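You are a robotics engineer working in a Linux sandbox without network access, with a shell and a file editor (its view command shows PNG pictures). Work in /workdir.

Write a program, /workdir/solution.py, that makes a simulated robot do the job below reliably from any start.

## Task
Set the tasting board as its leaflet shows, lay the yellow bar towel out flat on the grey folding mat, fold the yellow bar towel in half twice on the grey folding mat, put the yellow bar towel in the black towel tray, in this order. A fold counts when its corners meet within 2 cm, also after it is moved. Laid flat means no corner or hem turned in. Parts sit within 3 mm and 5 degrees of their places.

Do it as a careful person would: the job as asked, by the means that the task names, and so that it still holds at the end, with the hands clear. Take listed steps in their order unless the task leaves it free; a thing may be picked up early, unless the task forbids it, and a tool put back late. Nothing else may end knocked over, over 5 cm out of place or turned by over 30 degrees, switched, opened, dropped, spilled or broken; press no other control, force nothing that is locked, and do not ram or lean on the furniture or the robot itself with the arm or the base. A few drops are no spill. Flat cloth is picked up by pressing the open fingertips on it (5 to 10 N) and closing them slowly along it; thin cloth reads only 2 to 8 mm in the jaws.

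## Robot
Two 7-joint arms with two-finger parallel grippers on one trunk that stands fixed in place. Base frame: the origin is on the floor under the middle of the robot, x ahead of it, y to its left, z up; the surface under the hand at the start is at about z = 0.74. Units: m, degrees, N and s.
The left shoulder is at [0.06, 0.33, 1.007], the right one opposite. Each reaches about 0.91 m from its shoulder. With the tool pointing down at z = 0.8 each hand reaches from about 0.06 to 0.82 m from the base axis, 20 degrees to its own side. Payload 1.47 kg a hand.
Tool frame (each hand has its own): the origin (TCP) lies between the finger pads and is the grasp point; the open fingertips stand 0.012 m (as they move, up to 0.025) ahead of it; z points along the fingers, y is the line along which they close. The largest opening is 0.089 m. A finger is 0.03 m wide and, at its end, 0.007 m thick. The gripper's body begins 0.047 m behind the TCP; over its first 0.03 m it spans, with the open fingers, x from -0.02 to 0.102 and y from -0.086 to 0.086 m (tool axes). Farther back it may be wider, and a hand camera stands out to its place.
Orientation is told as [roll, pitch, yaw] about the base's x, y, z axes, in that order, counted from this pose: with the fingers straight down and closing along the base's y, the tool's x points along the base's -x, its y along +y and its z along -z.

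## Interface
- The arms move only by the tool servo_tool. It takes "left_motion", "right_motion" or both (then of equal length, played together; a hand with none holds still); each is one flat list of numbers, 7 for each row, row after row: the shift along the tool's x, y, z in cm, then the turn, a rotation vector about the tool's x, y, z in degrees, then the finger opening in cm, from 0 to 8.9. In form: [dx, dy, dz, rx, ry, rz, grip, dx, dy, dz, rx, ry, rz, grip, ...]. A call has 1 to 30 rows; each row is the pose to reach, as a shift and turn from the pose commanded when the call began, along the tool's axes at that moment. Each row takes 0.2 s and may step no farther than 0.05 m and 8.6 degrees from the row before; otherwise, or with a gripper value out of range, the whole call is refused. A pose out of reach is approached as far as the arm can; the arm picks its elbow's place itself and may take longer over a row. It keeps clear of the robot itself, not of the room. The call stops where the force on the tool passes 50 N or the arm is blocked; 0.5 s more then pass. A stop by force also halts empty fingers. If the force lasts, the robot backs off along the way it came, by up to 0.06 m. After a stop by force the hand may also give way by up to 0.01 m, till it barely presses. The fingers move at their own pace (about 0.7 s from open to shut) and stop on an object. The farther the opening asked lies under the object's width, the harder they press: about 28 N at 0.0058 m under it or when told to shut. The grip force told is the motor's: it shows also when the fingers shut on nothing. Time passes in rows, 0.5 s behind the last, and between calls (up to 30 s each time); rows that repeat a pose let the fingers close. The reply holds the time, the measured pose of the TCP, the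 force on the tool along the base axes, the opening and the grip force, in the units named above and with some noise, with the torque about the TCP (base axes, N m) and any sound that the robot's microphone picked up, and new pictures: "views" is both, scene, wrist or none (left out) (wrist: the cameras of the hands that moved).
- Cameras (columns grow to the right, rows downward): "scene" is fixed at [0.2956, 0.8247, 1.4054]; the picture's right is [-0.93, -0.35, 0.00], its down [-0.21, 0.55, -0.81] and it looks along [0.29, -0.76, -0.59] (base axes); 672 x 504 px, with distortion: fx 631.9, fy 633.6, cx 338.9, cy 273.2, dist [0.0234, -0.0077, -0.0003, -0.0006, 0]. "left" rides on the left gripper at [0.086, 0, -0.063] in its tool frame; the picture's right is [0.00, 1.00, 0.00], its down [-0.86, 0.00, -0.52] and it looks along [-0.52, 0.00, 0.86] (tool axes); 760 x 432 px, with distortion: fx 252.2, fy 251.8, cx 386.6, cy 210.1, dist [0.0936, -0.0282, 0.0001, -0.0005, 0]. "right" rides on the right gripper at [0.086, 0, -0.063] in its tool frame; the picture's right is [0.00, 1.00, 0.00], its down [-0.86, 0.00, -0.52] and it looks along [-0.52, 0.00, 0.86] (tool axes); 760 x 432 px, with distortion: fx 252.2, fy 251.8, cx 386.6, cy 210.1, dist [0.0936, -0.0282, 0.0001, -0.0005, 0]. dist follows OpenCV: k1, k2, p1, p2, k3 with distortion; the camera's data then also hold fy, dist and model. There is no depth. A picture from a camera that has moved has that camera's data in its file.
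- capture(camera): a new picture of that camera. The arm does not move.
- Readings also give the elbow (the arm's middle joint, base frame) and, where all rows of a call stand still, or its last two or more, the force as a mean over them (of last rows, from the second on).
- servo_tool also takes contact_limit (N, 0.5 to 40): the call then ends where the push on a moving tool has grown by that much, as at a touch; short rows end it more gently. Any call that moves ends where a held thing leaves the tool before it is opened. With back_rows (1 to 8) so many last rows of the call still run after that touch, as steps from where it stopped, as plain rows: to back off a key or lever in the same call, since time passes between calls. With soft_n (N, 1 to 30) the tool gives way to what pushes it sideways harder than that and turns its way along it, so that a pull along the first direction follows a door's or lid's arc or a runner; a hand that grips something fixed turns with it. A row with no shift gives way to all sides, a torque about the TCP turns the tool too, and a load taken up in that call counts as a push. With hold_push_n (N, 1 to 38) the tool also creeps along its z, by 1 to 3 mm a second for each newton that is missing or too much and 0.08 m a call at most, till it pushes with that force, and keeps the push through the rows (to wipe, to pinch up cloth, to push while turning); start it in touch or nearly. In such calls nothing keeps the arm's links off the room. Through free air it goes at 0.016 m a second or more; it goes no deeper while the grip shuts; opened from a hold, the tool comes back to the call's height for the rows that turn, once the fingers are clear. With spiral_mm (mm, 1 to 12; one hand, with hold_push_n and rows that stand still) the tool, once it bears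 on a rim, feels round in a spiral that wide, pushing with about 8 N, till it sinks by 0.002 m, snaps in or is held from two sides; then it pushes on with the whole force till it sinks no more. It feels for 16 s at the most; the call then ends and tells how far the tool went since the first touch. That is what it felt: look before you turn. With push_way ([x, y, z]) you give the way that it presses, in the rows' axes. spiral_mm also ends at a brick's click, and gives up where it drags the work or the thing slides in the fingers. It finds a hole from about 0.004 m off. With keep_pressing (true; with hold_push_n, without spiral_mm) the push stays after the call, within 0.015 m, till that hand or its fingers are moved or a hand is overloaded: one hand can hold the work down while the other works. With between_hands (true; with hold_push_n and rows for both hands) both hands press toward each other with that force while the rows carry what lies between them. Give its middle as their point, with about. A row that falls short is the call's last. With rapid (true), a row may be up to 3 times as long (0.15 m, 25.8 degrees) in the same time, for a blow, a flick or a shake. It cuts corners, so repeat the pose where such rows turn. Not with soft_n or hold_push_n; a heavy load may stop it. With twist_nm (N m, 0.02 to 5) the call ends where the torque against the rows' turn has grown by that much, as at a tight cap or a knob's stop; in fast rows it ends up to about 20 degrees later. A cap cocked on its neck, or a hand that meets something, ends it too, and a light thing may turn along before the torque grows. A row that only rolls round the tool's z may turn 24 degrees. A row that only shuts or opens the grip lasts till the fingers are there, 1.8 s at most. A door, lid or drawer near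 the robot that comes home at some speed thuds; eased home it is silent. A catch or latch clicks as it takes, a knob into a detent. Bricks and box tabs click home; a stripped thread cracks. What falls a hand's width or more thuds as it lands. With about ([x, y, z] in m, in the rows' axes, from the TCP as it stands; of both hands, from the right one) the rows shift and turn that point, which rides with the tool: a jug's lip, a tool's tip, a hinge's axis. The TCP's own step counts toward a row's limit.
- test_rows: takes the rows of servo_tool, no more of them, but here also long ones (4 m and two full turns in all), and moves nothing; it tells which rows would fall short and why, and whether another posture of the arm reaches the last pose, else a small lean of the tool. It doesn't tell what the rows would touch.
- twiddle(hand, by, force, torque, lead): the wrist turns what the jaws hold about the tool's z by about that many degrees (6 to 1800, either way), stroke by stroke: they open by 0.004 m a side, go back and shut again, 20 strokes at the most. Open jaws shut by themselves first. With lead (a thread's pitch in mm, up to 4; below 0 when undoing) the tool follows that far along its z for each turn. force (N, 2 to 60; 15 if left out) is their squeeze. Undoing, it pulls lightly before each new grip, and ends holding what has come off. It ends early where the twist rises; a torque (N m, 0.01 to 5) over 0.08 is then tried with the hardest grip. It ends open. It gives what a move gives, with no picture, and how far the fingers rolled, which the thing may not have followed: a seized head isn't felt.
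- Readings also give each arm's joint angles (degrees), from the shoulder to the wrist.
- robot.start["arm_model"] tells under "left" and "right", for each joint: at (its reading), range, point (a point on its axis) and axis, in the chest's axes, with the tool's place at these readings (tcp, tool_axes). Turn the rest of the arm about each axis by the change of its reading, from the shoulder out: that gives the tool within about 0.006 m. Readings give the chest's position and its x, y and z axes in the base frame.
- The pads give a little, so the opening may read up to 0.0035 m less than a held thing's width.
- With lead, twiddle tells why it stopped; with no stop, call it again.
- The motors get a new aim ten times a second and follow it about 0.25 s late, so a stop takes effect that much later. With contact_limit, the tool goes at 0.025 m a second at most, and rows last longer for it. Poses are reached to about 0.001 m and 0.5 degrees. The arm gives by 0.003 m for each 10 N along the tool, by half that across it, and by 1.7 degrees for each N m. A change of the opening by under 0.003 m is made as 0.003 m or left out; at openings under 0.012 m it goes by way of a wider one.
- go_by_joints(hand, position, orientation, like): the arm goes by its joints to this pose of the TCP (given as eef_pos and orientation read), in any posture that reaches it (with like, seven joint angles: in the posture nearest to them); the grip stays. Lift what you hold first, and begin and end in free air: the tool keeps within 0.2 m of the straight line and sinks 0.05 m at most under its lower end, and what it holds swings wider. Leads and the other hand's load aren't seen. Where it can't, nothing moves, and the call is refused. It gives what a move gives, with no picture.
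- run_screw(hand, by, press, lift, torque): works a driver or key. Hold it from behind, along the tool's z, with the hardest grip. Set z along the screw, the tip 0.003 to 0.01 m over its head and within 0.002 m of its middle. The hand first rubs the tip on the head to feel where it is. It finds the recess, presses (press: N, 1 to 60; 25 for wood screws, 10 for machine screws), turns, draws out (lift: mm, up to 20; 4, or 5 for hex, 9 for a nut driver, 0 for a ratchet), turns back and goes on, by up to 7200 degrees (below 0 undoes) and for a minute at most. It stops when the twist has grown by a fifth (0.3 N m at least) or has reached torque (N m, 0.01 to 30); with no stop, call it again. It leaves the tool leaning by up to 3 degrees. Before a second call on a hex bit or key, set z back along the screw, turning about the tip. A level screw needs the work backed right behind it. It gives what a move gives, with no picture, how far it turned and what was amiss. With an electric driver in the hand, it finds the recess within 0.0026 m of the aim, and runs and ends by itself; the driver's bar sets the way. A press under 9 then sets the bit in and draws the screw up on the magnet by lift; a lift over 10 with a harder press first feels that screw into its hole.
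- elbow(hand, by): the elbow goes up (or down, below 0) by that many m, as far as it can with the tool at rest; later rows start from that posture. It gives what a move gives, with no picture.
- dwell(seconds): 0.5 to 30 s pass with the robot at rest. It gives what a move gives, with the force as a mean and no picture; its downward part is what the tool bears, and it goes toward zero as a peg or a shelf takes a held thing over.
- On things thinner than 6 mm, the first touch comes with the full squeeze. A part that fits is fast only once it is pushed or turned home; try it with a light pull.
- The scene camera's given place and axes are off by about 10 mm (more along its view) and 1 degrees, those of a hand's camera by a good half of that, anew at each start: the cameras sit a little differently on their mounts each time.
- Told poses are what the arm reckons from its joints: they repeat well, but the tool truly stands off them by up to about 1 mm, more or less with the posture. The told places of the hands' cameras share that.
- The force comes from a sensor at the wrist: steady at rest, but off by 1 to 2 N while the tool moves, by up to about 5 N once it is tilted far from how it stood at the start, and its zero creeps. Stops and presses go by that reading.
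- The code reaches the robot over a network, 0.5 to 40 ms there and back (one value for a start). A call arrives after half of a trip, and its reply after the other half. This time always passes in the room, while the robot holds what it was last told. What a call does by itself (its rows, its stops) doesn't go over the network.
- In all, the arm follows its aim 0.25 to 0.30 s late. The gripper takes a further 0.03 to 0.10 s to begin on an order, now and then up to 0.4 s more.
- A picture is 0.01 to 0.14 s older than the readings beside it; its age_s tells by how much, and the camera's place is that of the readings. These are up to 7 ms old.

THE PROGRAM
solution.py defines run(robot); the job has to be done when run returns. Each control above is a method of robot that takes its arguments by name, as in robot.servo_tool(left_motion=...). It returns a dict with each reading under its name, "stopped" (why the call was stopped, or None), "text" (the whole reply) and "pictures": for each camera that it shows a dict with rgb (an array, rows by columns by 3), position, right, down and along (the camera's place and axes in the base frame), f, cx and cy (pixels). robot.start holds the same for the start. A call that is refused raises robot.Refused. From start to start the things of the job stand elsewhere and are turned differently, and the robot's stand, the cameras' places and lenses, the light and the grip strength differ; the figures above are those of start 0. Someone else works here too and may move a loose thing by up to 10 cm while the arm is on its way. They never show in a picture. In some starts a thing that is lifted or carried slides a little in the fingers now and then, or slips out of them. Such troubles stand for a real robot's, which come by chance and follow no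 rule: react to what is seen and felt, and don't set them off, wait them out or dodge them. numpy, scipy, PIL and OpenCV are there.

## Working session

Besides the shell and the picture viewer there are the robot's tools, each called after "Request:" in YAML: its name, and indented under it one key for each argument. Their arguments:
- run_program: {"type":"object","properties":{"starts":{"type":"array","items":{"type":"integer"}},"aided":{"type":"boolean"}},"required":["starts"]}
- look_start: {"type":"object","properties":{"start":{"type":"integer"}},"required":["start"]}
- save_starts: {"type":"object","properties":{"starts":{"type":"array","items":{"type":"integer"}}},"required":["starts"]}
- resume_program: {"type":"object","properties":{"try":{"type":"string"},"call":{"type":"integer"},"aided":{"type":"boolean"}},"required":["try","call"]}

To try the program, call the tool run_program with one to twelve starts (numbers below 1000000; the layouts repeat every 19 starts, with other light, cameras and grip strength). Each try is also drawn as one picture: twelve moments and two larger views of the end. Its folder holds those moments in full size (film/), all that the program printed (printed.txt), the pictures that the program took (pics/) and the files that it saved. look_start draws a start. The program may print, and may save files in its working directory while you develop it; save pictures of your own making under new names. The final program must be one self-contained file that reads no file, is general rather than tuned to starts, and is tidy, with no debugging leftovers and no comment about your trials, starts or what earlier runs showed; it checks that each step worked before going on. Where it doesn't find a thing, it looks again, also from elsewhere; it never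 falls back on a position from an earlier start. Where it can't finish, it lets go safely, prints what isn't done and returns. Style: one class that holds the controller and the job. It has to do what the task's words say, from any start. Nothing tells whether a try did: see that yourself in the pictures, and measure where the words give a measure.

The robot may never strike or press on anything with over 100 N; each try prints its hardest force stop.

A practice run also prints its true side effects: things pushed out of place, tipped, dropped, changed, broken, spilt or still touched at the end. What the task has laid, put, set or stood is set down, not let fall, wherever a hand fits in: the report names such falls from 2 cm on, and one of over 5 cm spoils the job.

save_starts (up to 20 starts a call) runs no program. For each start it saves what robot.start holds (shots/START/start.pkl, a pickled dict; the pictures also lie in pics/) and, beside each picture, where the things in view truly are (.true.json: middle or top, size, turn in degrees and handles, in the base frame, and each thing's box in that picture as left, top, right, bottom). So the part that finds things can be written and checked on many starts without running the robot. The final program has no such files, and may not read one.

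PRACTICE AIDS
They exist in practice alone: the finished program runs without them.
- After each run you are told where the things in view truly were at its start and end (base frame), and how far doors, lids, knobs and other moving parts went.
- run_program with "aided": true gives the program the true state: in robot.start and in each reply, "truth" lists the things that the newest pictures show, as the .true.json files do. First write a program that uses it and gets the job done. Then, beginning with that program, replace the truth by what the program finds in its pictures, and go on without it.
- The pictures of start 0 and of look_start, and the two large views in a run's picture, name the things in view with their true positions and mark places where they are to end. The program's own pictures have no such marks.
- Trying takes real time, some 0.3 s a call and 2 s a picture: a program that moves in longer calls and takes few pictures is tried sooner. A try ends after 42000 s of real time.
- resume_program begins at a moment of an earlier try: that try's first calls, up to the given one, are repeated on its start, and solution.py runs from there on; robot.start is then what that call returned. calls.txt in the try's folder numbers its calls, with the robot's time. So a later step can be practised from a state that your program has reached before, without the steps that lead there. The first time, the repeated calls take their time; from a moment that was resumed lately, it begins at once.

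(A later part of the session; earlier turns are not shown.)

```bash
cd /workdir; cat src/40_board.py
```

```text
    # ------------------------------------------------------------------ the tasting board

    def seat(self, name):
        return self.board @ frame(PARTS[name][2], z=PARTS[name][0]['floor'])

    def seated(self, name):
        """Whether the part was last seen standing in its place."""
        if not self.stands(name):
            return False
        offset = np.linalg.inv(self.seat(name)) @ self.parts[name]
        square = PARTS[name][0] is not SIGN or abs(wrap(heading(offset[:2, 0]), 180)) < 4
        return square and norm(offset[:3, 3]) < 0.0028

    def stands(self, name):
        """Whether the part was last seen standing on the table or on the floor of its seat."""
        return name in self.parts and self.parts[name][2, 2] > 1 - 1e-9

    def others(self, name=None):
        """Shapes and poses of all parts but the named one."""
        things = [(PARTS[other][0], pose) for other, pose in self.parts.items() if other != name]
        if self.held and self.held[0] != name:
            things.append((PARTS[self.held[0]][0], self.tool(LEFT) @ self.held[1]))
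        return things

    def fit_part(self, views, name, pose, slide=0, hiders=()):
        """Fit an upright part near a pose. A sign is tried at several places along its plate, and turns."""
        shape = PARTS[name][0]
        slack = 0.005, 0.005, 0, 0, 0, 8 * (shape is SIGN)
        best = self.fit(views, shape, pose, slack, slide=slide, hiders=hiders)
        for along, turn in ((0.004, 0), (-0.004, 0), (0, 9), (0, -9), (0.008, 0), (-0.008, 0)):
            if shape is SIGN and best[1] < 0.8:
                other = self.fit(views, shape, pose @ frame((along, 0), turn, 0), slack, slide=slide, hiders=hiders)
                best = max(best, other, key=lambda fit: fit[1])
        return best

    def fit_board(self, views, slide=0):
        """Bring the board's pose up to date; False if it isn't where it was."""
        pose, share = self.fit(views, BOARD, self.board, (0.01, 0.01, 0, 0, 0, 3), slide=slide, hiders=self.others())
        if share > 0.6:
            self.board = pose
        return share > 0.6

    def look_around(self, xy, yaws):
        """Close views of a place from several sides."""
        views = []
        for yaw in yaws:
            self.travel({LEFT: aim(xy + 0.03 * unit(yaw), 0.92, yaw, -8 * unit(yaw))}, grip=OPEN)
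            views.append(self.look(LEFT))
        return views

    def find_board(self, views):
        """Find the board. The first time, it also serves to calibrate the left hand's camera."""
        slack, fits, mount = (0.02, 0.02, 0, 0, 0, 5), [], self.mount[LEFT]
        for (pose, _), flip in itertools.product(self.candidates(views, BOARD, None, 2), (0, 180)):
            fits.append(self.fit(views, BOARD, pose @ frame((0, 0), flip, 0), slack, slide=10, calibrate=self.board is None))
            self.mount[LEFT] = mount
        pose, share = max(fits, key=lambda fit: fit[1], default=(None, 0))
        if share > 0.3 and self.board is None:
            pose, share = self.calibrate(views + self.look_around(pose[:2, 3], (270, 180, 90)), BOARD, pose, slack)
        if share < (0.65 if self.board is None else 0.42):
            return False
        self.board = pose
        return True

    def find_part(self, views, name):
        shape, colour, _ = PARTS[name]
        if self.coloured(views, name, self.seat(name)):
            pose, share = self.fit_part(views, name, self.seat(name))
            if share > 0.48:
                return pose
        for pose, score in self.candidates(views, shape, colour, 4):
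            pose, share = self.fit_part(views, name, pose)
            if share > 0.42 and share * score > 0.22 and self.coloured(views, name, pose):
                return pose
        return None

    def coloured(self, views, name, pose):
        """Whether what stands at a pose has the part's colour."""
        shape, colour, _ = PARTS[name]
        points = carry(pose, np.vstack([clue[2] for clue in shape['clues'][:2]]))

        def amount(kind):
            return sum(self.sample(view[kind] * view['free'], self.project(view, points)).sum() for view in views)
        rivals = max(amount(other) for other in COLUMNS if other != colour)
        return amount(colour) > max(rivals, 0.12 * amount('free'))

    def survey(self, wanted):
        """Find the board and the parts from above; look from other places too while a wanted one is missing."""
        views = []
        for shift, height in (((0, 0), 1.06), ((0.08, -0.1), 1.04), ((-0.04, 0.05), 1.02), ((0.15, 0), 1.08)):
            views = views[-2:]
            for *xy, yaw in ((0.38, 0.19, 90), (0.45, 0.12, 180), (0.45, 0.38, 180), (0.38, 0.40, 270)):
                self.travel({LEFT: aim(vec(*xy) + shift, height, yaw)}, grip=None if self.held else OPEN)
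                views.append(self.look(LEFT))
            if not self.find_board(views):
                continue
            found = {name: self.find_part(views, name) for name in PARTS if not (self.held and self.held[0] == name)}
            self.parts = {name: pose for name, pose in found.items() if pose is not None}
            for name in [name for name in found if name not in self.parts]:
                pose, share = self.search(views, name, PARTS_AREA)
                self.note('search', name, share, pose[:3, 3], pose[:3, 2])
                if share > 0.42:
                    self.parts[name] = pose
            if self.mat is None:
                self.mat = self.find_flat(views, MAT, 0.55)
            if self.mat is not None and all(name in self.parts for name in wanted):
                return views
        missing = [name for name in wanted if name not in self.parts] + ['board or the mat']
        raise RuntimeError(f'cannot find the {missing[0]}')

    def grips(self, name):
        """The ways to take a part as it stands or lies: tool pose in the part's frame, width, and a bonus."""
        shape, down = PARTS[name][0], -self.parts[name][2, :3]
        if down[2] < -0.8:
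            height = shape['hold'] + tip_length(shape['width'])
            return [(matrix(aim((0, 0), height, turn)), shape['width'], 0)
                    for turn in range(0, 360, 180 if shape is SIGN else 10)]
        grips = []
        for (height, width), side, lean in itertools.product(shape['waists'], (1, -1), (0, -25)):
            y = side * np.cross(down, (0, 0, 1))
            if shape is SIGN:
                y, width = (vec(side, 0, 0), width) if abs(down[0]) < 0.7 else (vec(0, side, 0), shape['width'])
            y /= norm(y)
            z = np.cross(np.cross(y, down), y)
            z /= norm(z)
            grip = np.eye(4)
            grip[:3, :3] = np.c_[np.cross(y, z), y, z] @ Rotation.from_euler('y', lean, degrees=True).as_matrix()
            depth = shape['depth'] + 0.015 * np.sin(np.radians(lean))
            grip[:3, 3] = (0, 0, height) + depth * z - tip_length(width) * grip[:3, 2]
            best = height == shape['waists'][0][0] and grip[2, 0] > 0
            if best or not lean:
                grips.append((grip, width, 0.002 * best - lean * 2e-4))
        return grips

    def room(self, name, tool, opening):
        """The least gap between the open hand and the things around a part, and which thing that is."""
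        things = {'board': carry(self.board, BOARD['clues'][0][2])}
        for other in self.parts.keys() - {name}:
            solids = [solid[::1 + len(solid) // 32] for solid in PARTS[other][0]['solids']]
            things[other] = carry(self.parts[other], np.vstack([np.vstack(s + s[:, None]) / 2 for s in solids]))
        tip = tip_length(opening)
        boxes = (-0.015, 0.015, opening / 2 + 0.012, tip), (-0.02, 0.02, opening / 2 + 0.035, tip - 0.05), (0, 0.102, 0.04, -0.047)
        gaps = []
        for other, points in things.items():
            x, y, z = carry(np.linalg.inv(tool), points).T
            gaps += [(np.max([low - x, x - high, abs(y) - half, z - end], 0).min(), other) for low, high, half, end in boxes]
        return min(gaps)

    def choose_grip(self, name, skip=0):
        """The roomiest grip within reach (or a later one): pose in the part's frame, width, gap and nearest thing."""
        ranked = []
        for grip, width, bonus in self.grips(name):
            middle = easy_yaw(LEFT, self.parts[name][:2, 3])
            pose = unmatrix(self.parts[name] @ grip, middle)
            gap, nearest = self.room(name, matrix(pose), width + PLAY)
            ranked.append((min(gap, 0.015) + bonus * (gap > 0.003) - abs(pose[3] - middle) * 2e-5, pose, grip, width, gap, nearest))
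        ranked.sort(key=lambda entry: -entry[0])
        ranked = (ranked * 3)[skip % 3:][:len(ranked)]
        for last in (False, True):
            for _, pose, *choice in ranked:
                if self.reaches(LEFT, aim(pose, 0.93, pose[3]), pose):
                    return choice
            if not last:
                self.untangle(LEFT, ranked[0][1][3])
        return ranked[0][2:]

    def close_on(self, name, grip, width, short=0.004):
        """From just behind a grip, feel down to it and shut. It may end that much short. Returns whether the part is held."""
        goal = unmatrix(self.parts[name] @ grip, self.told[LEFT][3])
        if self.feel(LEFT, goal, 3, pace=0.005):
            self.go(LEFT, self.shifted(LEFT, up=0.0007 + tip_length(width) - tip_length(width + PLAY)))
        if norm(self.pose(LEFT)[:3] - goal[:3]) < short:
            self.play({LEFT: [(self.told[LEFT], w) for w in (max(width + 0.004, 0.013), *[max(width - 0.008, 0)] * 3)]})
            if -0.0045 < self.width(LEFT) - width < 0.004:
                in_hand = np.linalg.inv(self.tool(LEFT)) @ self.parts.pop(name)
                in_hand[1, 3] = 0
                self.held = name, in_hand
                return True
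        self.go(LEFT, grip=width + PLAY, rest=3)
        return False

    def take_part(self, name):
        """Take a standing part by its top; False if it was gone or the fingers missed it."""
        def above(z, turn=0):
            pose = unmatrix(self.parts[name] @ grip, yaw)
            return aim(pose, z, pose[3] + turn)

        shape = PARTS[name][0]
        grip, width, _, _ = self.choose_grip(name)
        middle = easy_yaw(LEFT, self.parts[name][:2, 3])
        yaw = unmatrix(self.parts[name] @ grip, middle)[3]
        self.travel({LEFT: above(0.88, 50 * np.sign(middle - yaw) * (shape is SIGN))}, clear=0.9, grip=OPEN)
        views = []
        for last in (False, True):
            views.append(self.look(LEFT))
            pose, share = self.fit_part(views, name, self.parts[name], slide=0 if last else 5)
            self.note('take', name, share, (pose - self.parts[name])[:2, 3] * 1000)
            if share < 0.45 or not self.coloured(views[-1:], name, pose):
                return False
            self.parts[name] = pose
            if not last:
                self.go(LEFT, above(0.875), grip=width + PLAY, rest=2)
                self.go(LEFT, above(pose[2, 3] + shape['height'] + 0.036), rest=1)
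        self.go(LEFT, above(self.pose(LEFT)[2]))
        return self.close_on(name, grip, width)

    def take_fallen(self, name, attempt):
        """Take a part that lies or leans, after clearing away a part that is in the way."""
        shape = PARTS[name][0]
        xy = carry(self.parts[name], (0, 0, shape['height'] / 2))[:2]
        views = self.look_around(xy, easy_yaw(LEFT, xy) + vec(110, 0, -110) + 25 * (attempt % 3 - 1))
        pose, share = self.search(views, name, np.c_[xy - 0.07, xy + 0.07])
        self.note('fallen', name, share, pose[:3, 3], pose[:3, 2])
        if share < 0.4:
            return False
        self.parts[name] = pose
        grip, width, gap, nearest = self.choose_grip(name, attempt)
        self.note('grip', width, gap, nearest, unmatrix(pose @ grip, 180))
        if gap < 0.001 and self.stands(nearest):
            if self.take_part(nearest):
                self.put_aside()
            return False
        behind = unmatrix(pose @ grip @ frame((0, 0), z=-0.05), easy_yaw(LEFT, xy))
        self.travel({LEFT: behind}, grip=width + PLAY)
        return self.close_on(name, grip, width, short=shape['depth'] + 0.002)

    def put_aside(self):
        """Put the held part on a free spot of the mat: standing if the grip allows it, else lying ready for that."""
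        name, in_hand = self.held
        shape = PARTS[name][0]
        tilt = np.degrees(np.arctan2(in_hand[0, 2], -in_hand[2, 2]))
        stand = -30 < tilt < 74
        lean = tilt if stand else np.clip(tilt - 90 * np.sign(tilt), -25, 65)
        yaw = 150 if tilt > -30 else -30
        around = np.vstack([carry(self.board, BOARD['clues'][0][2])] + [pose[:3, 3] for pose in self.parts.values()])
        spots = sorted((vec(x, y) for x in (0.36, 0.42, 0.48) for y in np.arange(-0.06, -0.25, -0.02)),
                       key=lambda spot: norm(spot - SHOULDER[LEFT]))
        spot = max(spots, key=lambda spot: min(norm(around[:, :2] - spot, axis=1).min(), 0.14,
                                               norm(around[:, :2] - spot - 0.15 * unit(150), axis=1).min() + 0.04))
        down = aim(spot, 0, yaw, -lean * unit(yaw))
        down[:2] += spot - carry(matrix(down) @ in_hand, (0, 0, shape['height']))[:2]
        down[2] = TABLE - carry(matrix(down) @ in_hand, np.vstack(shape['solids']))[:, 2].min()
        self.note('aside', name, tilt, down)
        if self.travel({LEFT: down + (0, 0, 0.025, 0, 0, 0)}) or self.width(LEFT) > self.grip[LEFT] + 0.003:
            self.feel(LEFT, aim(self.told[LEFT], down[2] - 0.01, yaw, self.told[LEFT][4:]), 2.5, pace=0.003)
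            pose = self.tool(LEFT) @ in_hand
            self.parts[name] = frame(pose[:2, 3], heading(pose[:2, 0])) if stand else pose
            self.go(LEFT, grip=max(self.width(LEFT) + PLAY, 0.07), rest=4)
            self.go(LEFT, unmatrix(self.tool(LEFT) @ frame((0, 0), z=-0.06), yaw), pace=0.02)
        self.held = None

    def check_held(self, view):
        """See how the part sits in the fingers now, as it may have slid down; False if it is no longer there."""
        name, in_hand = self.held
        shape = PARTS[name][0]
        if self.width(LEFT) < shape['width'] - 0.005:
            return False
        slack = 0.001, 0.001, 0.001, 0.5, 0.5, 0.5 * (shape is SIGN)
        fits = [self.fit([view], shape, frame((0, 0), z=-drop) @ view['tool'] @ in_hand, slack)
                for drop in np.arange(0, 0.02, 0.002)]
        pose, share = max([(fits[0][0], fits[0][1] + 0.1)] + fits, key=lambda fit: fit[1])
        self.note('held', name, share, (np.linalg.inv(view['tool']) @ pose - in_hand)[:3, 3] * 1000)
        self.held = name, np.linalg.inv(view['tool']) @ pose
        return True

    def seat_yaw(self, name):
        """The hand's yaw at a part's place: its fingers close across the board."""
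        middle = easy_yaw(LEFT, self.seat(name)[:2, 3])
        return middle + wrap(heading(self.board[:2, 0]) - middle, 180)

    def over_seat(self, name, yaw, gap):
        """The hand's pose that holds the part upright with its foot that far over its seat."""
        in_hand = self.held[1]
        part = matrix(aim((0, 0), 0, yaw)) @ in_hand
        turn = heading(part[:2, 0]) - heading(self.board[:2, 0])
        if PARTS[name][0] is SIGN:
            turn -= wrap(turn, 180)
        return unmatrix(self.seat(name) @ frame((0, 0), turn, gap) @ np.linalg.inv(in_hand), yaw)

    def seat_part(self, name):
        """Carry the held part to its place and set it down there; False if it was lost or doesn't go in."""
        shape = PARTS[name][0]
        for attempt in range(5):
            yaw = self.seat_yaw(name)
            over = self.over_seat(name, yaw, shape['rim'] + 0.012)
            far = norm(self.pose(LEFT)[:2] - over[:2]) > 0.006 or abs(self.pose(LEFT)[3] - over[3]) > 5
            self.travel({LEFT: over}, clear=self.over_seat(name, yaw, 0.092)[2] if far else 0)
            view = self.look(LEFT)
            if not self.check_held(view):
                return False
            if not self.fit_board([view], slide=4):
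                self.survey([])
                continue
            self.go(LEFT, self.over_seat(name, yaw, shape['rim'] + 0.004), pace=0.01, rest=1)
            self.go(LEFT, self.over_seat(name, yaw, shape['rim'] + 0.002))
            self.feel(LEFT, self.over_seat(name, yaw, -0.004), 2.5, pace=0.002)
            gap = self.pose(LEFT)[2] - self.over_seat(name, yaw, 0)[2]
            self.note('gap', name, gap * 1000, self.reading['left_force'])
            if gap < 0.45 * shape['rim']:
                self.go(LEFT, grip=shape['width'] + PLAY - 0.002, rest=3)
                self.held, self.parts[name] = None, self.seat(name)
                self.go(LEFT, self.shifted(LEFT, up=0.03), aim(self.told[LEFT], 0.885, self.told[LEFT][3]), pace=0.02)
                return True
        self.put_aside()
        return False

    def confirm(self, name):
        """Whether a close look shows the part standing in its place."""
        self.travel({LEFT: aim(self.seat(name)[:2, 3], 0.885, self.seat_yaw(name))}, clear=0.885, grip=OPEN)
        self.go(LEFT, rest=2)
        view = self.look(LEFT)
        pose, share = self.fit_part([view], name, self.seat(name))
        self.note('set', name, share, (pose - self.seat(name))[:2, 3] * 1000)
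        if share > 0.5 and self.fit_board([view]) and self.coloured([view], name, pose):
            self.parts[name] = pose
            return self.seated(name)
        return False

    def set_part(self, name):
        """Bring a part to its place. Returns whether it was not there yet."""
        misses = 0
        for turn in range(10):
            if name not in self.parts:
                self.survey([name])
            if self.seated(name) or norm((self.parts[name] - self.seat(name))[:3, 3]) < 0.015 and self.confirm(name):
                return turn > 0
            if not self.stands(name) or misses % 3 == 2:
                if self.take_fallen(name, misses):
                    self.put_aside()
                    misses = 0
                    continue
            elif self.take_part(name) and self.seat_part(name) and self.confirm(name):
                return True
            misses += 1
            self.held = None
            self.parts.pop(name, None)
        raise RuntimeError(f'the {name} is not in its place')

    def set_board(self):
        """Put every part in its place, and look the board over till that needs no more handling."""
        for _ in range(4):
            self.survey(PARTS)
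            if not any([self.set_part(name) for name in PARTS]):
                return
        raise RuntimeError('not every part stays in its place')
```

```bash
cd /workdir; cat src/50_cloth.py
```

```text
    # ------------------------------------------------------------------ seeing the towel

    def chart(self, view, height=0.003):
        """The towel as a view shows it, seen from above: maps of cloth, stripe and what is shown, and its outline."""
        def blur(image, size):
            return cv2.GaussianBlur(image.astype(np.float32), (0, 0), size / CELL)

        things = self.others() + [({'solids': [block(0.13, 0.055, 0, 0.024)]}, self.board)]
        shown = self.level(view, view['free'] & ~self.shadow(view, things, 0), TOWEL_AREA, height, CELL) > 0.99
        red, green, blue = cv2.split(self.level(view, view['image'], TOWEL_AREA, height, CELL))
        tint = blur((1.8 * green - 0.8 * red - blue) / (red + green + 20), 0.001) * (red > 0.9 * green) * shown
        yellow = ramp(tint / np.maximum(ndimage.maximum_filter(blur(tint, 0.003), 21), 0.11), 0.25, 0.75)
        core = ndimage.binary_opening(yellow > 0.9, iterations=2)
        near = blur(core, 0.008)
        light = np.minimum(*(colour * near / (blur(colour * core, 0.008) + 1e-3) for colour in (red, green)))
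        stripe = ramp(light, 0.8, 0.96) * (1 - yellow) * (near > 0.03) * shown
        labels, count = ndimage.label(ndimage.binary_closing(yellow + stripe > 0.5, iterations=2))
        inside = ndimage.binary_erosion(labels, iterations=3) & (stripe > 0.8)
        sizes = np.minimum(*(ndimage.sum(part, labels, range(1, count + 1)) * CELL ** 2 for part in (core, 6 * inside)))
        if not count or sizes.max() < 0.002:
            return None
        cloth = ndimage.binary_fill_holes(labels == sizes.argmax() + 1)
        rim, clear = cloth & ~ndimage.binary_erosion(cloth), ndimage.binary_erosion(shown, iterations=2)
        return {'cloth': cloth, 'stripe': np.float32(stripe * cloth), 'area': cloth.sum() * CELL ** 2,
                'rim': self.places(rim), 'free rim': self.places(rim & clear), 'middle': self.places(cloth).mean(0),
                'whole': clear[rim].mean() > 0.97}

    @staticmethod
    def places(mask):
        return np.argwhere(mask) * CELL + np.array(TOWEL_AREA)[:, 0]

    def read(self, chart, layer, points):
        return self.sample(chart[layer], ((points - np.array(TOWEL_AREA)[:, 0]) / CELL)[..., ::-1])

    def corners(self, chart):
        """The towel's own corners that lie open, told from folds by how the stripes end; the surest first.

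        Each has its tip, the headings of its long and short hem, and a score.
        """
        def mean(layer, start, end, offsets):
            return np.max([self.read(chart, layer, ends[:, None] + np.linspace((start, v), (end, v), 7) @ axes).mean(1)
                           for v in offsets], 0)

        stripe = cv2.GaussianBlur(chart['stripe'], (0, 0), 1.5)
        slope = (cv2.Sobel(stripe, -1, 0, 1) + 1j * cv2.Sobel(stripe, -1, 1, 0)) ** 2
        grain = np.degrees(np.angle(-ndimage.gaussian_filter(slope, 4)))[stripe > 0.7] / 2
        longs = np.tile(np.r_[grain, grain + 180], 2)
        shorts = longs + np.repeat((90, -90), len(longs) // 2)
        axes = np.stack([unit(longs).T, unit(shorts).T], 1)
        ends = np.tile(self.places(stripe > 0.7), (4, 1)) - 0.022 * axes[:, 0]
        if not len(ends):
            return []
        scores = np.prod([ramp(mean(layer, *lines), wrong, right) for layer, wrong, right, *lines in CORNER], 0)
        beyond = mean('cloth', -0.016, -0.008, [0, 0.02]), mean('cloth', 0.005, 0.05, [-0.032])
        scores *= 1 - 0.7 * abs(beyond[0] - beyond[1])
        corners = []
        while scores.max() > 0.2:
            i = scores.argmax()
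            near = norm(ends - ends[i], axis=1) < 0.03
            tip = ends[near & (scores > 0.8 * scores[i]) & ((axes * axes[i]).sum((1, 2)) > 1.8)].mean(0) - 0.0145 * axes[i, 1]
            on_top = min(beyond[0][i], beyond[1][i]) > 0.5
            corners.append({'tip': tip if on_top else self.tip(chart, tip, (longs[i] + shorts[i]) / 2, 0.025),
                            'long': longs[i], 'short': shorts[i], 'score': scores[i], 'on top': on_top})
            scores[near] = 0
        return corners

    @staticmethod
    def tip(chart, near, inward, radius):
        """The point of the outline near a place that stands out farthest against a heading."""
        rim = chart['rim'][norm(chart['rim'] - near, axis=1) < radius]
        if not len(rim):
            return near
        depth = rim @ unit(inward)
        return rim[depth < depth.min() + 0.002].mean(0) - 0.002 * unit(inward)

    @staticmethod
    def edge(chart, near, inward):
        """Where the outline crosses a heading within 3 cm of a place."""
        depth, aside = ((chart['free rim'] - near) @ unit(way) for way in (inward, inward + 90))
        depth = depth[(abs(depth) < 0.03) & (abs(aside) < 0.015)]
        if len(depth) < 4:
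            raise Mishap('the towel is not where it was')
        return near + (np.median(depth) - CELL / 2) * unit(inward)

    def end(self, chart, corner, inset):
        """The point of the short edge at a corner that lies that far from the long hem."""
        along = 0.03 * unit(corner['long'])
        hem = self.edge(chart, corner['tip'] + along, corner['short'])
        return self.edge(chart, hem - along + inset * unit(corner['short']), corner['long'])

    def peak(self, chart, inward):
        """The outline's foremost point against a heading, as a corner, with how much blunter than square it is."""
        tip = self.tip(chart, chart['middle'], inward, 1)
        blunt = np.ptp(chart['rim'][(chart['rim'] - tip) @ unit(inward) < 0.01] @ unit(inward + 90)) / 2 - 0.01
        return {'tip': tip, 'long': inward + 45, 'short': inward - 45, 'blunt': blunt,
                'score': ramp(blunt, 0.06, 0), 'on top': False}

    def quad(self, chart):
        """The four corners of the outline: near left, far left, far right, near right."""
        turn = wrap(cv2.minAreaRect(chart['rim'].astype(np.float32))[2], 90)
        corners = [self.peak(chart, turn + inward) for inward in (-45, -135, 135, 45)]
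        for i, corner in enumerate(corners):
            sides = sorted((corners[k]['tip'] - corner['tip'] for k in (i - 1, i - 3)), key=norm)
            corner.update(short=heading(sides[0]), long=heading(sides[1]), score=max(corner['score'], 0.6))
        return corners

    def likely_corners(self, chart):
        """The corners that show as such, and the points of the outline, which may be corners that are rolled up."""
        if min(abs(self.misfit(chart, *sides)).max() for sides in ((BREADTH, LENGTH), (LENGTH, BREADTH))) < 0.05:
            return self.quad(chart)
        corners = [{**corner, 'score': corner['score'] ** (4 if corner['on top'] else 0.6)} for corner in self.corners(chart)]
        corners = [corner for corner in corners if corner['score'] > 0.66]
        for peak in sorted((self.peak(chart, inward) for inward in range(0, 360, 10)), key=lambda peak: peak['blunt']):
            if all(norm(peak['tip'] - corner['tip']) > 0.05 for corner in corners):
                known = any(norm(peak['tip'] - tip) < 0.045 for tip in self.laid_corners)
                peak['score'] *= 0.9 if known else 0.4
                corners += [peak, {**peak, 'long': peak['short'], 'short': peak['long']}]
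        return corners

    def misfit(self, chart, breadth, length):
        """How far the outline's sides and area are from those of a rectangle that lies across the robot's front."""
        tips = np.array([corner['tip'] for corner in self.quad(chart)])
        sides = norm(tips - np.roll(tips, -1, 0), axis=1)
        bulge = (chart['area'] - cv2.contourArea(tips.astype(np.float32))) / length
        return np.r_[sides - (breadth, length, breadth, length), bulge]

    def see_close(self, hand, height=0.003):
        """Chart what the hand's camera shows of the towel."""
        chart = self.chart(self.look(hand), height)
        if chart is None:
            raise Mishap('the towel is not where it was')
        return chart

    def look_down(self, hand, xy, height=1.1):
        """A view from above of a place, with the other hand out of the way."""
        offset = xy - (0.1, 0) - SHOULDER[hand]
        over = aim(SHOULDER[hand] + offset * min(1, 0.68 / norm(offset)), height, 180 * SIDE[hand], (25, 0))
        self.travel({**REST, hand: over}, grip=OPEN)
        return self.look(hand)

    def see_towel(self, near, height=0.003):
        """Chart the whole towel. It is looked for near a place first, then all over the table."""
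        for place in (near, *(self.mat[:2, 3] + shift for shift in ((0.2, 0), (0, 0), (0.15, -0.25), (0.15, 0.3)))):
            for _ in range(3):
                chart = self.chart(self.look_down(RIGHT if place[1] < 0.1 else LEFT, place), height)
                if chart is None:
                    break
                if chart['whole'] or norm(chart['middle'] - place) < 0.03:
                    return chart
                place = chart['middle']
        raise RuntimeError('cannot find the towel')

    def see_tray(self, views):
        pose = self.find_flat(views, TRAY, 0.3)
        self.tray = self.tray if pose is None else pose
        return pose is not None

    def calibrate_right(self):
        """Fit the right hand's camera to the board and the mat, as the left one has found them."""
        views = []
        for *shift, yaw, lean in ((0.1, 0.06, -90, 0), (0.08, -0.05, -180, 20), (0.12, 0.14, -180, 25), (0.1, -0.08, -270, 0)):
            self.travel({**REST, RIGHT: aim(self.mat[:2, 3] + shift, 1.07, yaw, (lean, 0))}, grip=OPEN)
            views.append(self.look(RIGHT))
        lines = [carry(pose, line) for shape, pose in ((BOARD, self.board), (MAT, self.mat)) for line in shape['lines']]
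        self.calibrate(views, {'solids': [], 'step': 0.006, 'lines': lines}, np.eye(4), np.zeros(6))
```

```bash
cd /workdir; cat src/60_towel.py src/90_run.py
```

```text
    # ------------------------------------------------------------------ handling cloth

    def holds(self, hand):
        return self.grip[hand] == 0 and self.width(hand) > 0.0008

    def clear_way(self, hand):
        self.travel({other: REST[other] for other in HANDS if other != hand})

    def hover(self, spots, width, clear=0.93):
        """Bring hands over their (place, yaw), at a height for a close look."""
        if not self.travel({hand: aim(xy, 0.86, yaw) for hand, (xy, yaw) in spots.items()}, clear, width):
            raise Mishap('a hand does not reach the towel')

    def touch_down(self, spots, width):
        """Set the fingertips of each hand on the cloth at its (place, yaw)."""
        def fingers(hand, up):
            return aim(spots[hand][0], TABLE + tip_length(width) + up, spots[hand][1])

        self.move({hand: [fingers(hand, 0.06), fingers(hand, 0.025)] for hand in spots}, grip=width)
        for hand in spots:
            if norm(self.pose(hand)[:2] - spots[hand][0]) > 0.005 or not self.feel(hand, fingers(hand, -0.01), 2):
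                raise Mishap('a hand does not reach the towel')

    def work_fingers(self, outward, widths, **options):
        """Take the fingers through some openings. Toward a hand's heading, only the finger on that side moves."""
        self.play({hand: [(self.shifted(hand, (0, 0) if way is None else (width - widths[0]) / 2 * unit(way)), width)
                          for width in widths] for hand, way in outward.items()}, **options)

    def gather(self, spots, span, force, outward=None):
        """Press the open fingertips on the cloth and close them slowly along it."""
        self.touch_down(spots, span)
        self.work_fingers(dict.fromkeys(spots, outward), (span, *np.linspace(span, 0.013, int(span / 0.007)), 0, 0, 0),
                          hold_push_n=force)
        self.move({hand: [self.shifted(hand, up=0.008)] for hand in spots}, rest=1)
        self.note('gather', [round(self.width(hand) * 1000, 1) for hand in spots])
        return min(map(self.width, spots))

    def pinch(self, hand, edge, inward, yaw, depth, force):
        """Pin the cloth with one fingertip, that deep inside an edge, and sweep the edge up to it with the other."""
        span = depth + 0.01
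        return self.gather({hand: (edge + (depth - span / 2) * unit(inward), yaw)}, span, force, inward + 180)

    def release(self, outward, span=0.05):
        """Open toward each hand's heading, so that the pinched cloth springs flat, and rise."""
        self.work_fingers(outward, (0, *np.linspace(0.013, span, 4), span, span))
        self.move({hand: [self.shifted(hand, up=0.08)] for hand in outward}, pace=0.02)

    def sweep(self, ways, **options):
        """Move hands that hold the towel. If one loses it they go on; False once neither has it."""
        for _ in range(3):
            if self.move(ways, **options) or not any(map(self.holds, ways)):
                break
            lead = next(iter(ways))
            last = np.argmin([norm(pose[:3] - self.told[lead][:3]) for pose in ways[lead]])
            ways = {hand: way[min(last + 1, len(way) - 1):] for hand, way in ways.items()}
        return any(map(self.holds, ways))

    def let_go(self):
        """Set down whatever the hands hold, and draw them back."""
        for hand in HANDS:
            if self.holds(hand) or (self.held and hand == LEFT):
                self.go(hand, aim(self.told[hand], max(min(self.told[hand][2], 0.87), 0.78), self.told[hand][3]), pace=0.02)
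                self.feel(hand, aim(self.told[hand], 0.76, self.told[hand][3]), 2)
                self.go(hand, grip=0.06, rest=4)
        self.held = None
        self.travel(REST)

    # ------------------------------------------------------------------ laying the towel out

    def board_end(self):
        """How far to the right the board reaches."""
        return carry(self.board, rectangle(0.1275, 0.0525, 0))[:, 1].min()

    def towel_place(self):
        """The middle of the open towel's place on the mat, clear of the board."""
        x, y = self.mat[:2, 3]
        return vec(x, np.clip(self.board_end() - 0.235, y - 0.038, y))

    def make_room(self):
        """Nudge the board to the left, by less than 5 cm, if it covers the towel's place on the mat."""
        shift = min(self.mat[1, 3] + 0.225 - self.board_end(), 0.044)
        if shift < 0.03:
            return
        way = 90 + wrap(heading(self.board[:2, 0]) - 90, 180)
        end = self.board[:2, 3] - 0.1275 * unit(way)

        def fingers(past, z):
            return aim(end + (past - 0.02) * unit(way), z, way, 20 * unit(way))

        self.travel({**REST, LEFT: fingers(-0.03, 0.88)}, grip=0.06)
        if self.fit_board([self.look(LEFT)], slide=4):
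            end = self.board[:2, 3] - 0.1275 * unit(way)
            self.go(LEFT, fingers(-0.015, TABLE + 0.0285), pace=0.02)
            self.feel(LEFT, fingers(shift, TABLE + 0.0285), 15)
            self.go(LEFT, fingers(-0.015, 0.79), fingers(-0.015, 0.9))
        self.set_board()

    def has_room(self, hand, xy, spare=0.0):
        """Whether the hand can pinch at this place, clear of the tray and the board."""
        gaps = [(abs(carry(np.linalg.inv(pose), (*xy, TABLE))[:2]) - half).max()
                for pose, half in ((self.tray, (0.12, 0.155)), (self.board, (0.14, 0.08)))]
        return min(gaps) > 0 and 0.17 < norm(xy - SHOULDER[hand]) < REACH + spare and xy[0] > self.mat[0, 3] - 0.19

    def pair_plan(self, pair):
        """How to lift the towel by two corners, and what that is worth.

        The plan names the hem between them, the hand that goes first, how far it draws the other corner
        into reach, the hand that still falls short if any, and each hand's first and last yaw.
        """
        line = pair[LEFT]['tip'] - pair[RIGHT]['tip']
        swing = wrap(90 - heading(line))
        arms = [np.linspace(SHOULDER[hand], pair[hand]['tip'], 20) for hand in HANDS]
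        worth = pair[LEFT]['score'] * pair[RIGHT]['score'] * (1 - abs(swing) / 900) * (abs(swing) < 125)
        worth *= ramp(norm(arms[0][:, None] - arms[1], axis=2).min(), 0.08, 0.14)
        for hem, length, gain in (('long', LENGTH, 3), ('short', BREADTH, 1.2)):
            if all(corner['score'] > 0.4 and abs(wrap(corner[hem] - heading(-SIDE[hand] * line))) < 20
                   for hand, corner in pair.items()):
                worth *= gain if abs(norm(line) - length) < 0.06 else 0.5
        worth *= 0.5 if norm(line) > LENGTH + 0.03 else 1
        hem = 'long' if norm(line) > 0.3 else 'short'
        first, second = sorted(HANDS, key=lambda hand: pair[hand]['tip'][0])
        draws = np.outer(np.arange(0, 0.09 if norm(line) > 0.25 else 0.01, 0.01), SIDE[first] * unit(heading(line)))
        far = norm(pair[second]['tip'] + draws - SHOULDER[second], axis=1)
        draw = draws[np.maximum(far, REACH - 0.025).argmin()]
        short = first if norm(pair[first]['tip'] - SHOULDER[first]) > REACH else second if far.min() > REACH else None
        yaws = {}
        for hand, corner in pair.items():
            easy = easy_yaw(hand, corner['tip'])
            bend = 90 * np.sign(wrap(corner[hem] - diagonal(corner)))
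            turn = swing + wrap(-135 * SIDE[hand] - diagonal(corner) - bend - swing)
            last = min(vec(225, 45)[:1 + (hem == 'long')] * SIDE[hand], key=lambda last: abs(last - turn - easy))
            yaws[hand] = last - turn, last
            worth *= (abs(last - turn - easy) < 160) * (0.93 if bend * SIDE[hand] > 0 else 1)
        return {'worth': worth * (0.8 if short else 1), 'pair': pair, 'hem': hem, 'order': (first, second),
                'draw': draw, 'short': short, 'yaws': yaws}

    def take_corner(self, hand, corner, yaw):
        """Pinch a corner, after a close look at it."""
        inward = diagonal(corner)
        for depth in (0.036, 0.042):
            self.hover({hand: (corner['tip'] + 0.012 * unit(inward), yaw)}, depth + 0.01, clear=0.93 * (depth < 0.04))
            chart = self.see_close(hand)
            tips = [self.tip(chart, corner['tip'], inward, 0.05)]
            if corner['on top']:
                tips = [seen['tip'] for seen in self.corners(chart) if abs(wrap(seen['long'] - corner['long'])) < 30]
            tips = [tip for tip in tips if norm(tip - corner['tip']) < 0.03]
            self.note('corner', hand, corner['tip'], tips)
            if not tips:
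                break
            if self.pinch(hand, tips[0], inward, yaw, depth, 5) > 0.0016:
                return
            self.release({hand: inward + 180})
        raise Mishap('a corner of the towel is missed')

    def take_pair(self, plan):
        """Pinch a corner with each hand. The first one makes way for the second, or draws it into reach."""
        pair, (first, second) = plan['pair'], plan['order']
        line = pair[first]['tip'] - pair[second]['tip']
        away = unit(heading(line))
        self.clear_way(first)
        self.take_corner(first, pair[first], plan['yaws'][first][0])
        if norm(line) < 0.25:
            self.go(first, aim(self.told[first][:2] + 0.02 * away, 0.78, self.told[first][3], -30 * away))
        else:
            self.go(first, self.shifted(first, plan['draw'], 0.015), pace=0.015)
        self.take_corner(second, {**pair[second], 'tip': pair[second]['tip'] + plan['draw']}, plan['yaws'][second][0])

    def tauten(self, hang, gap):
        """Draw the hands apart till the hem between them pulls. Returns the gap at which it is just slack."""
        def pull():
            return (self.reading['right_force'][1] - self.reading['left_force'][1]) / 2

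        slack = pull()
        while gap < LENGTH + 0.03 and all(map(self.holds, HANDS)) and pull() - slack < 0.7:
            gap += 0.006
            self.move({hand: [hang(hand, gap)] for hand in HANDS}, rest=2)
        self.note('taut', gap, pull() - slack)
        return gap - 0.002 - 0.002 * np.clip(pull() - slack, 0, 4)

    def spread(self, yaws, hem):
        """Lift the towel by what the hands hold till it hangs free, and draw it down flat toward the robot."""
        def station(hand, gap, share):
            """A hand's pose on the slope, from 1 at its top to 0 at its end."""
            x, y = self.towel_place()
            if hem == 'long':
                drop, lean, end = 0.255, 28, (x - 0.11, y)
            else:
                drop, lean, end = 0.38, 60, (max(0.28, x - 0.15), min(y + 0.05, -0.13))
            back, up, lean = (np.interp(share, (0, 0.1, 0.8, 0.95, 1), values) for values in (
                (0, 0.03, drop - 0.025, drop + 0.06, drop + 0.06), (0.008, 0.025, drop - 0.035, drop + 0.01, drop + 0.03),
                (0, 0, 0.9 * lean, lean, lean)))
            inward = 12 * (hem == 'short') * min(1, 5 * up)
            return aim(vec(*end) + (back, SIDE[hand] * gap / 2), 0.766 + up, yaws[hand], (lean, -SIDE[hand] * inward))

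        def lift(hand, share, rise):
            start, end = self.told[hand], station(hand, gap, 1)
            pose = start + (end - start) * (share, share, rise, share, rise, share)
            if len(yaws) == 2:
                line = self.told[LEFT][:2] - self.told[RIGHT][:2]
                turned = unit(heading(line) + share * wrap(90 - heading(line))) * (norm(line) + share * (gap - norm(line)))
                pose[:2] += SIDE[hand] / 2 * (turned - (1 - share) * line - share * vec(0, gap))
            return pose

        gap = 0.2 if hem == 'short' else min(norm(self.told[LEFT][:2] - self.told[RIGHT][:2]), 0.35)
        course = (0, 0.2), (0.15, 0.65), (0.4, 0.85), (0.7, 0.95), (1, 1)
        if not self.sweep({hand: [lift(hand, *knot) for knot in course] for hand in yaws}, pace=0.03, rest=4):
            return
        if all(map(self.holds, HANDS)):
            gap = self.tauten(lambda hand, gap: station(hand, gap, 1), gap)
            hem = 'long' if gap > 0.32 else 'short'
        if self.sweep({hand: [station(hand, gap, share) for share in (1, 0.95, 0.8, 0.1, 0)] for hand in yaws}, pace=0.03):
            self.release({hand: 135 * SIDE[hand] for hand in yaws if self.holds(hand)})

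    def inside(self, chart, hand):
        """The places well inside the outline that a hand can work at; any in its reach if none is clear of things."""
        depth = ndimage.distance_transform_edt(chart['cloth']) * CELL
        places = self.places(depth > min(0.035, 0.7 * depth.max()))[::10]
        places = places[norm(places - SHOULDER[hand], axis=1) < REACH]
        roomy = [self.has_room(hand, place) for place in places]
        return places[roomy] if any(roomy) else places

    def shove(self, chart, hand, tip):
        """Press the open fingertips on the towel, and slide it as it lies till a corner is in the hand's reach."""
        way = heading(SHOULDER[hand] - tip)
        shift = (norm(SHOULDER[hand] - tip) - REACH + 0.015) * unit(way)
        xy = min(self.inside(chart, hand), key=lambda place: norm(place - tip - 0.06 * unit(way)), default=None)
        if xy is None:
            return self.fetch(chart)
        spot = {hand: (xy, easy_yaw(hand, xy) + wrap(way - easy_yaw(hand, xy), 180))}
        self.clear_way(hand)
        self.hover(spot, 0.06)
        self.touch_down(spot, 0.06)
        self.play(self.steps({hand: [self.told[hand], self.shifted(hand, shift)]}, pace=0.008), hold_push_n=6)
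        self.go(hand, self.shifted(hand, up=0.08), pace=0.02)
        self.laid_corners = [corner + shift for corner in self.laid_corners]

    def fetch(self, chart):
        """Pick the towel up anywhere with one hand, and draw it out on the mat."""
        hand = LEFT if chart['middle'][1] > 0 else RIGHT
        places = self.inside(chart, hand)
        if not len(places):
            raise RuntimeError('the towel is out of reach')
        spot = {hand: (places[self.dice.integers(len(places))], 225 * SIDE[hand])}
        self.clear_way(hand)
        self.hover(spot, 0.05)
        self.gather(spot, 0.05, 6)
        self.spread({hand: 225 * SIDE[hand]}, 'short')

    def stroke(self, corner):
        """Stroke a curled corner outward with shut fingers, and press it down."""
        def fingers(depth, up):
            return aim(corner['tip'] + depth * unit(inward), TABLE + tip_length(0) + up, yaw)

        inward = diagonal(corner)
        hand = LEFT if corner['tip'][1] > self.mat[1, 3] else RIGHT
        yaw = easy_yaw(hand, corner['tip']) + wrap(inward + 90 - easy_yaw(hand, corner['tip']), 180)
        self.travel({**REST, hand: fingers(0.045, 0.06)}, grip=0)
        self.go(hand, fingers(0.045, 0.006), pace=0.02)
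        self.go(hand, fingers(0.002, 0.006), pace=0.006)
        self.feel(hand, fingers(0.002, -0.01), 5)
        self.go(hand, self.shifted(hand, up=0.06), pace=0.02)

    def lies_open(self, chart, slack):
        """Whether the whole towel lies along the mat and on it."""
        tips = np.array([(*corner['tip'], TABLE) for corner in self.quad(chart)])
        beyond = abs(carry(np.linalg.inv(self.mat), tips)[:, :2]) - (0.17, 0.245)
        return abs(self.misfit(chart, BREADTH, LENGTH)).max() < slack and beyond.max() < 0.012

    def open_further(self, chart, chance):
        """Take one step toward the open towel; chance is how much the choice of corners is left to the dice."""
        corners = self.likely_corners(chart)
        self.note('corners', [(c['tip'], round(float(c['score']), 2)) for c in corners[:6]])
        pairs = [dict(zip(HANDS, two)) for two in itertools.permutations(corners, 2)]
        plans = [self.pair_plan(pair) for pair in pairs
                 if all(self.has_room(hand, corner['tip'], 0.07) for hand, corner in pair.items())]
        plan = max(plans, key=lambda plan: plan['worth'] * (1 - chance * self.dice.random()), default={'worth': 0})
        if plan['worth'] < 0.05:
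            self.note('fetch')
            return self.fetch(chart)
        self.note('pair', {k: v for k, v in plan.items() if k != 'pair'}, [c['tip'] for c in plan['pair'].values()])
        if plan['short']:
            return self.shove(chart, plan['short'], plan['pair'][plan['short']]['tip'])
        self.take_pair(plan)
        self.spread({hand: plan['yaws'][hand][1] for hand in HANDS}, plan['hem'])
        self.laid_corners = [self.told[hand][:2] for hand in HANDS if plan['pair'][hand]['score'] > 0.6]

    def lay_out(self):
        """Lay the towel out flat on the mat and return its chart."""
        strokes = 0
        for turn in range(8):
            chart = self.see_towel(self.towel_place() + (0.12, 0.03))
            curled = [corner for corner in self.quad(chart) if corner['blunt'] > 0.0035]
            self.note('flat?', 'blunt', vec(*[c['blunt'] for c in self.quad(chart)]) * 1000, 'misfit', self.misfit(chart, BREADTH, LENGTH) * 1000)
            if self.lies_open(chart, 0.015) and not curled:
                return chart
            try:
                if self.lies_open(chart, 0.035) and curled and strokes < 2:
                    strokes += 1
                    for corner in curled:
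                        self.stroke(corner)
                else:
                    strokes = 0
                    self.open_further(chart, 0.8 * ramp(turn, 3, 8))
            except Mishap as error:
                self.note('mishap', error)
                self.let_go()
        raise RuntimeError('the towel does not lie flat')

    # ------------------------------------------------------------------ folding and stowing

    def fold_lengthwise(self, chart):
        """Lift the towel's long middle line at both ends, and draw the hanging halves down together."""
        def station(hand, back, up):
            return aim(self.towel_place() + (back, SIDE[hand] * gap / 2), 0.766 + up, 90 * SIDE[hand])

        corners = self.quad(chart)
        ends = {LEFT: corners[:2], RIGHT: corners[2:]}
        middles = {hand: (one['tip'] + other['tip']) / 2 for hand, (one, other) in ends.items()}
        way = heading(middles[LEFT] - middles[RIGHT])

        def spots():
            return {hand: (middles[hand] - 0.022 * SIDE[hand] * unit(way), way - 90 + 90 * SIDE[hand]) for hand in HANDS}

        self.hover(spots(), OPEN)
        for hand in HANDS:
            close = self.see_close(hand)
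            middles[hand] = np.mean([self.end(close, corner, BREADTH / 2) for corner in ends[hand]], 0)
        self.note('middles', middles)
        if self.gather(spots(), 0.05, 6) < 0.0016:
            self.release(dict.fromkeys(HANDS))
            raise Mishap('the middle of the towel is missed')
        gap = norm(self.told[LEFT][:2] - self.told[RIGHT][:2])
        self.sweep({hand: [self.shifted(hand, up=0.12), station(hand, 0.11, 0.146)] for hand in HANDS}, pace=0.02, rest=3)
        slope = (0.1, 0.136), (0, 0.09), (-0.085, 0.03), (-0.11, 0.005)
        self.sweep({hand: [station(hand, *knot) for knot in slope] for hand in HANDS}, pace=0.02, rest=1)
        self.release(dict.fromkeys(HANDS), 0.03)

    def take_end(self, hand, corner, depth, force, least):
        """Pinch all layers of the folded towel at the short edge beside its hems' corner."""
        inward = corner['long']
        yaw = 180 * SIDE[hand] + wrap(inward + 90, 180)
        self.clear_way(hand)
        for more in (0, 0.005):
            self.hover({hand: (corner['tip'] + 0.055 * unit(corner['short']) + 0.02 * unit(inward), yaw)}, depth + 0.01)
            edge = self.end(self.see_close(hand, 0.006), corner, 0.055)
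            self.note('end', edge)
            if self.pinch(hand, edge, inward, yaw, depth + more, force) > least:
                return depth + more
            self.feel(hand, self.shifted(hand, up=-0.02), 2.5)
            self.release({hand: inward + 180}, depth)
        raise Mishap('not all layers of the towel are caught')

    def fold_across(self, chart):
        """With the right hand, turn the right end of the halved towel over onto the left one."""
        def over(edge):
            return aim(edge - 0.006 * unit(goal['short']) + (depth + 0.009) * unit(goal['long']), 0.782, goal['long'] - 90)

        _, goal, corner, _ = self.quad(chart)
        depth = self.take_end(RIGHT, corner, 0.048, 7, 0.003)
        start, end = self.told[RIGHT], over(goal['tip'] + 0.055 * unit(goal['short']))
        arch = (0.04, 0.02), (0.35, 0.1), (0.5, 0.112), (0.65, 0.1), (0.93, 0.03), (1, 0.004)
        if not self.sweep({RIGHT: [start + share * (end - start) + (0, 0, up, 0, 0, 0) for share, up in arch]}, pace=0.02):
            raise Mishap('the towel has slipped out')
        edge = self.end(self.see_close(RIGHT, 0.005), goal, 0.055)
        self.note('landing', edge, (over(edge) - end)[:2] * 1000)
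        self.go(RIGHT, over(edge), pace=0.005)
        self.feel(RIGHT, self.shifted(RIGHT, up=-0.03), 2.5)
        self.release({RIGHT: goal['long'] + 180})

    def stow(self, chart):
        """Take the folded towel by its hems, carry it around the board and draw it down into the tray."""
        def station(past, up):
            way = 90 + wrap(heading(self.tray[:2, 1]) - 90, 180)
            return reaching(aim(self.tray[:2, 3] + past * unit(way), 0.766 + up, way + 90))

        def reaching(pose):
            way = pose[:2] - SHOULDER[LEFT]
            lean = np.clip(260 * (norm(way) - REACH + 0.015 + 0.25 * max(pose[2] - 0.9, 0)), 0, 40)
            return aim(pose, pose[2], pose[3], lean * unit(heading(way)))

        corner = self.quad(chart)[1]
        self.see_tray([self.look_down(LEFT, self.tray[:2, 3])])
        drop = LENGTH / 2 - self.take_end(LEFT, corner, 0.06, 8, 0.0062)
        back = unit(corner['long'])
        around = aim((self.board[0, 3] + 0.12, self.board_end() - 0.03), 0.88 + drop, 180)
        self.sweep({LEFT: [self.shifted(LEFT, 0.02 * back, 0.06), self.shifted(LEFT, 0.03 * back, drop + 0.04),
                           self.shifted(LEFT, 0.03 * back, drop + 0.11), reaching(around), station(-0.18, drop + 0.06)]},
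                   pace=0.02, rest=3)
        self.note('tray seen', self.see_tray([self.look(LEFT)]), self.tray[:2, 3])
        slope = (-0.18, drop + 0.05), (-0.14, drop + 0.02), (-0.06, drop - 0.03), (0.02, 0.04), (0.045, 0.018)
        if not self.sweep({LEFT: [station(*knot) for knot in slope]}, pace=0.02, rest=1):
            raise Mishap('the towel has slipped out')
        self.release({LEFT: self.told[LEFT][3] - 90}, 0.06)

    def prepare(self):
        self.make_room()
        for shift in (0, 0.1, -0.1):
            if self.see_tray([self.look_down(LEFT, self.mat[:2, 3] + (0.25, 0.45 + shift))]):
                break
        self.calibrate_right()

    def do_towel(self):
        chart = self.lay_out()
        self.fold_lengthwise(chart)
        chart = self.see_towel(self.towel_place() - (0.06, 0), 0.006)
        self.note('FOLD1', self.misfit(chart, BREADTH / 2, LENGTH) * 1000)
        self.fold_across(chart)
        chart = self.see_towel(chart['middle'] + (0, 0.1), 0.01)
        self.note('FOLD2', self.misfit(chart, BREADTH / 2, LENGTH / 2) * 1000)
        self.stow(chart)
        chart = self.chart(self.look_down(LEFT, self.tray[:2, 3], 1.0), 0.014)
        self.note('TRAY', self.misfit(chart, BREADTH / 2, LENGTH / 2) * 1000)
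        self.travel(REST)
    def run(self):
        try:
            self.travel({RIGHT: REST[RIGHT]})
            self.set_board()
            self.prepare()
            self.do_towel()
        except RuntimeError as error:
            print('Not done:', error)


def run(robot):
    Job(robot).run()
```

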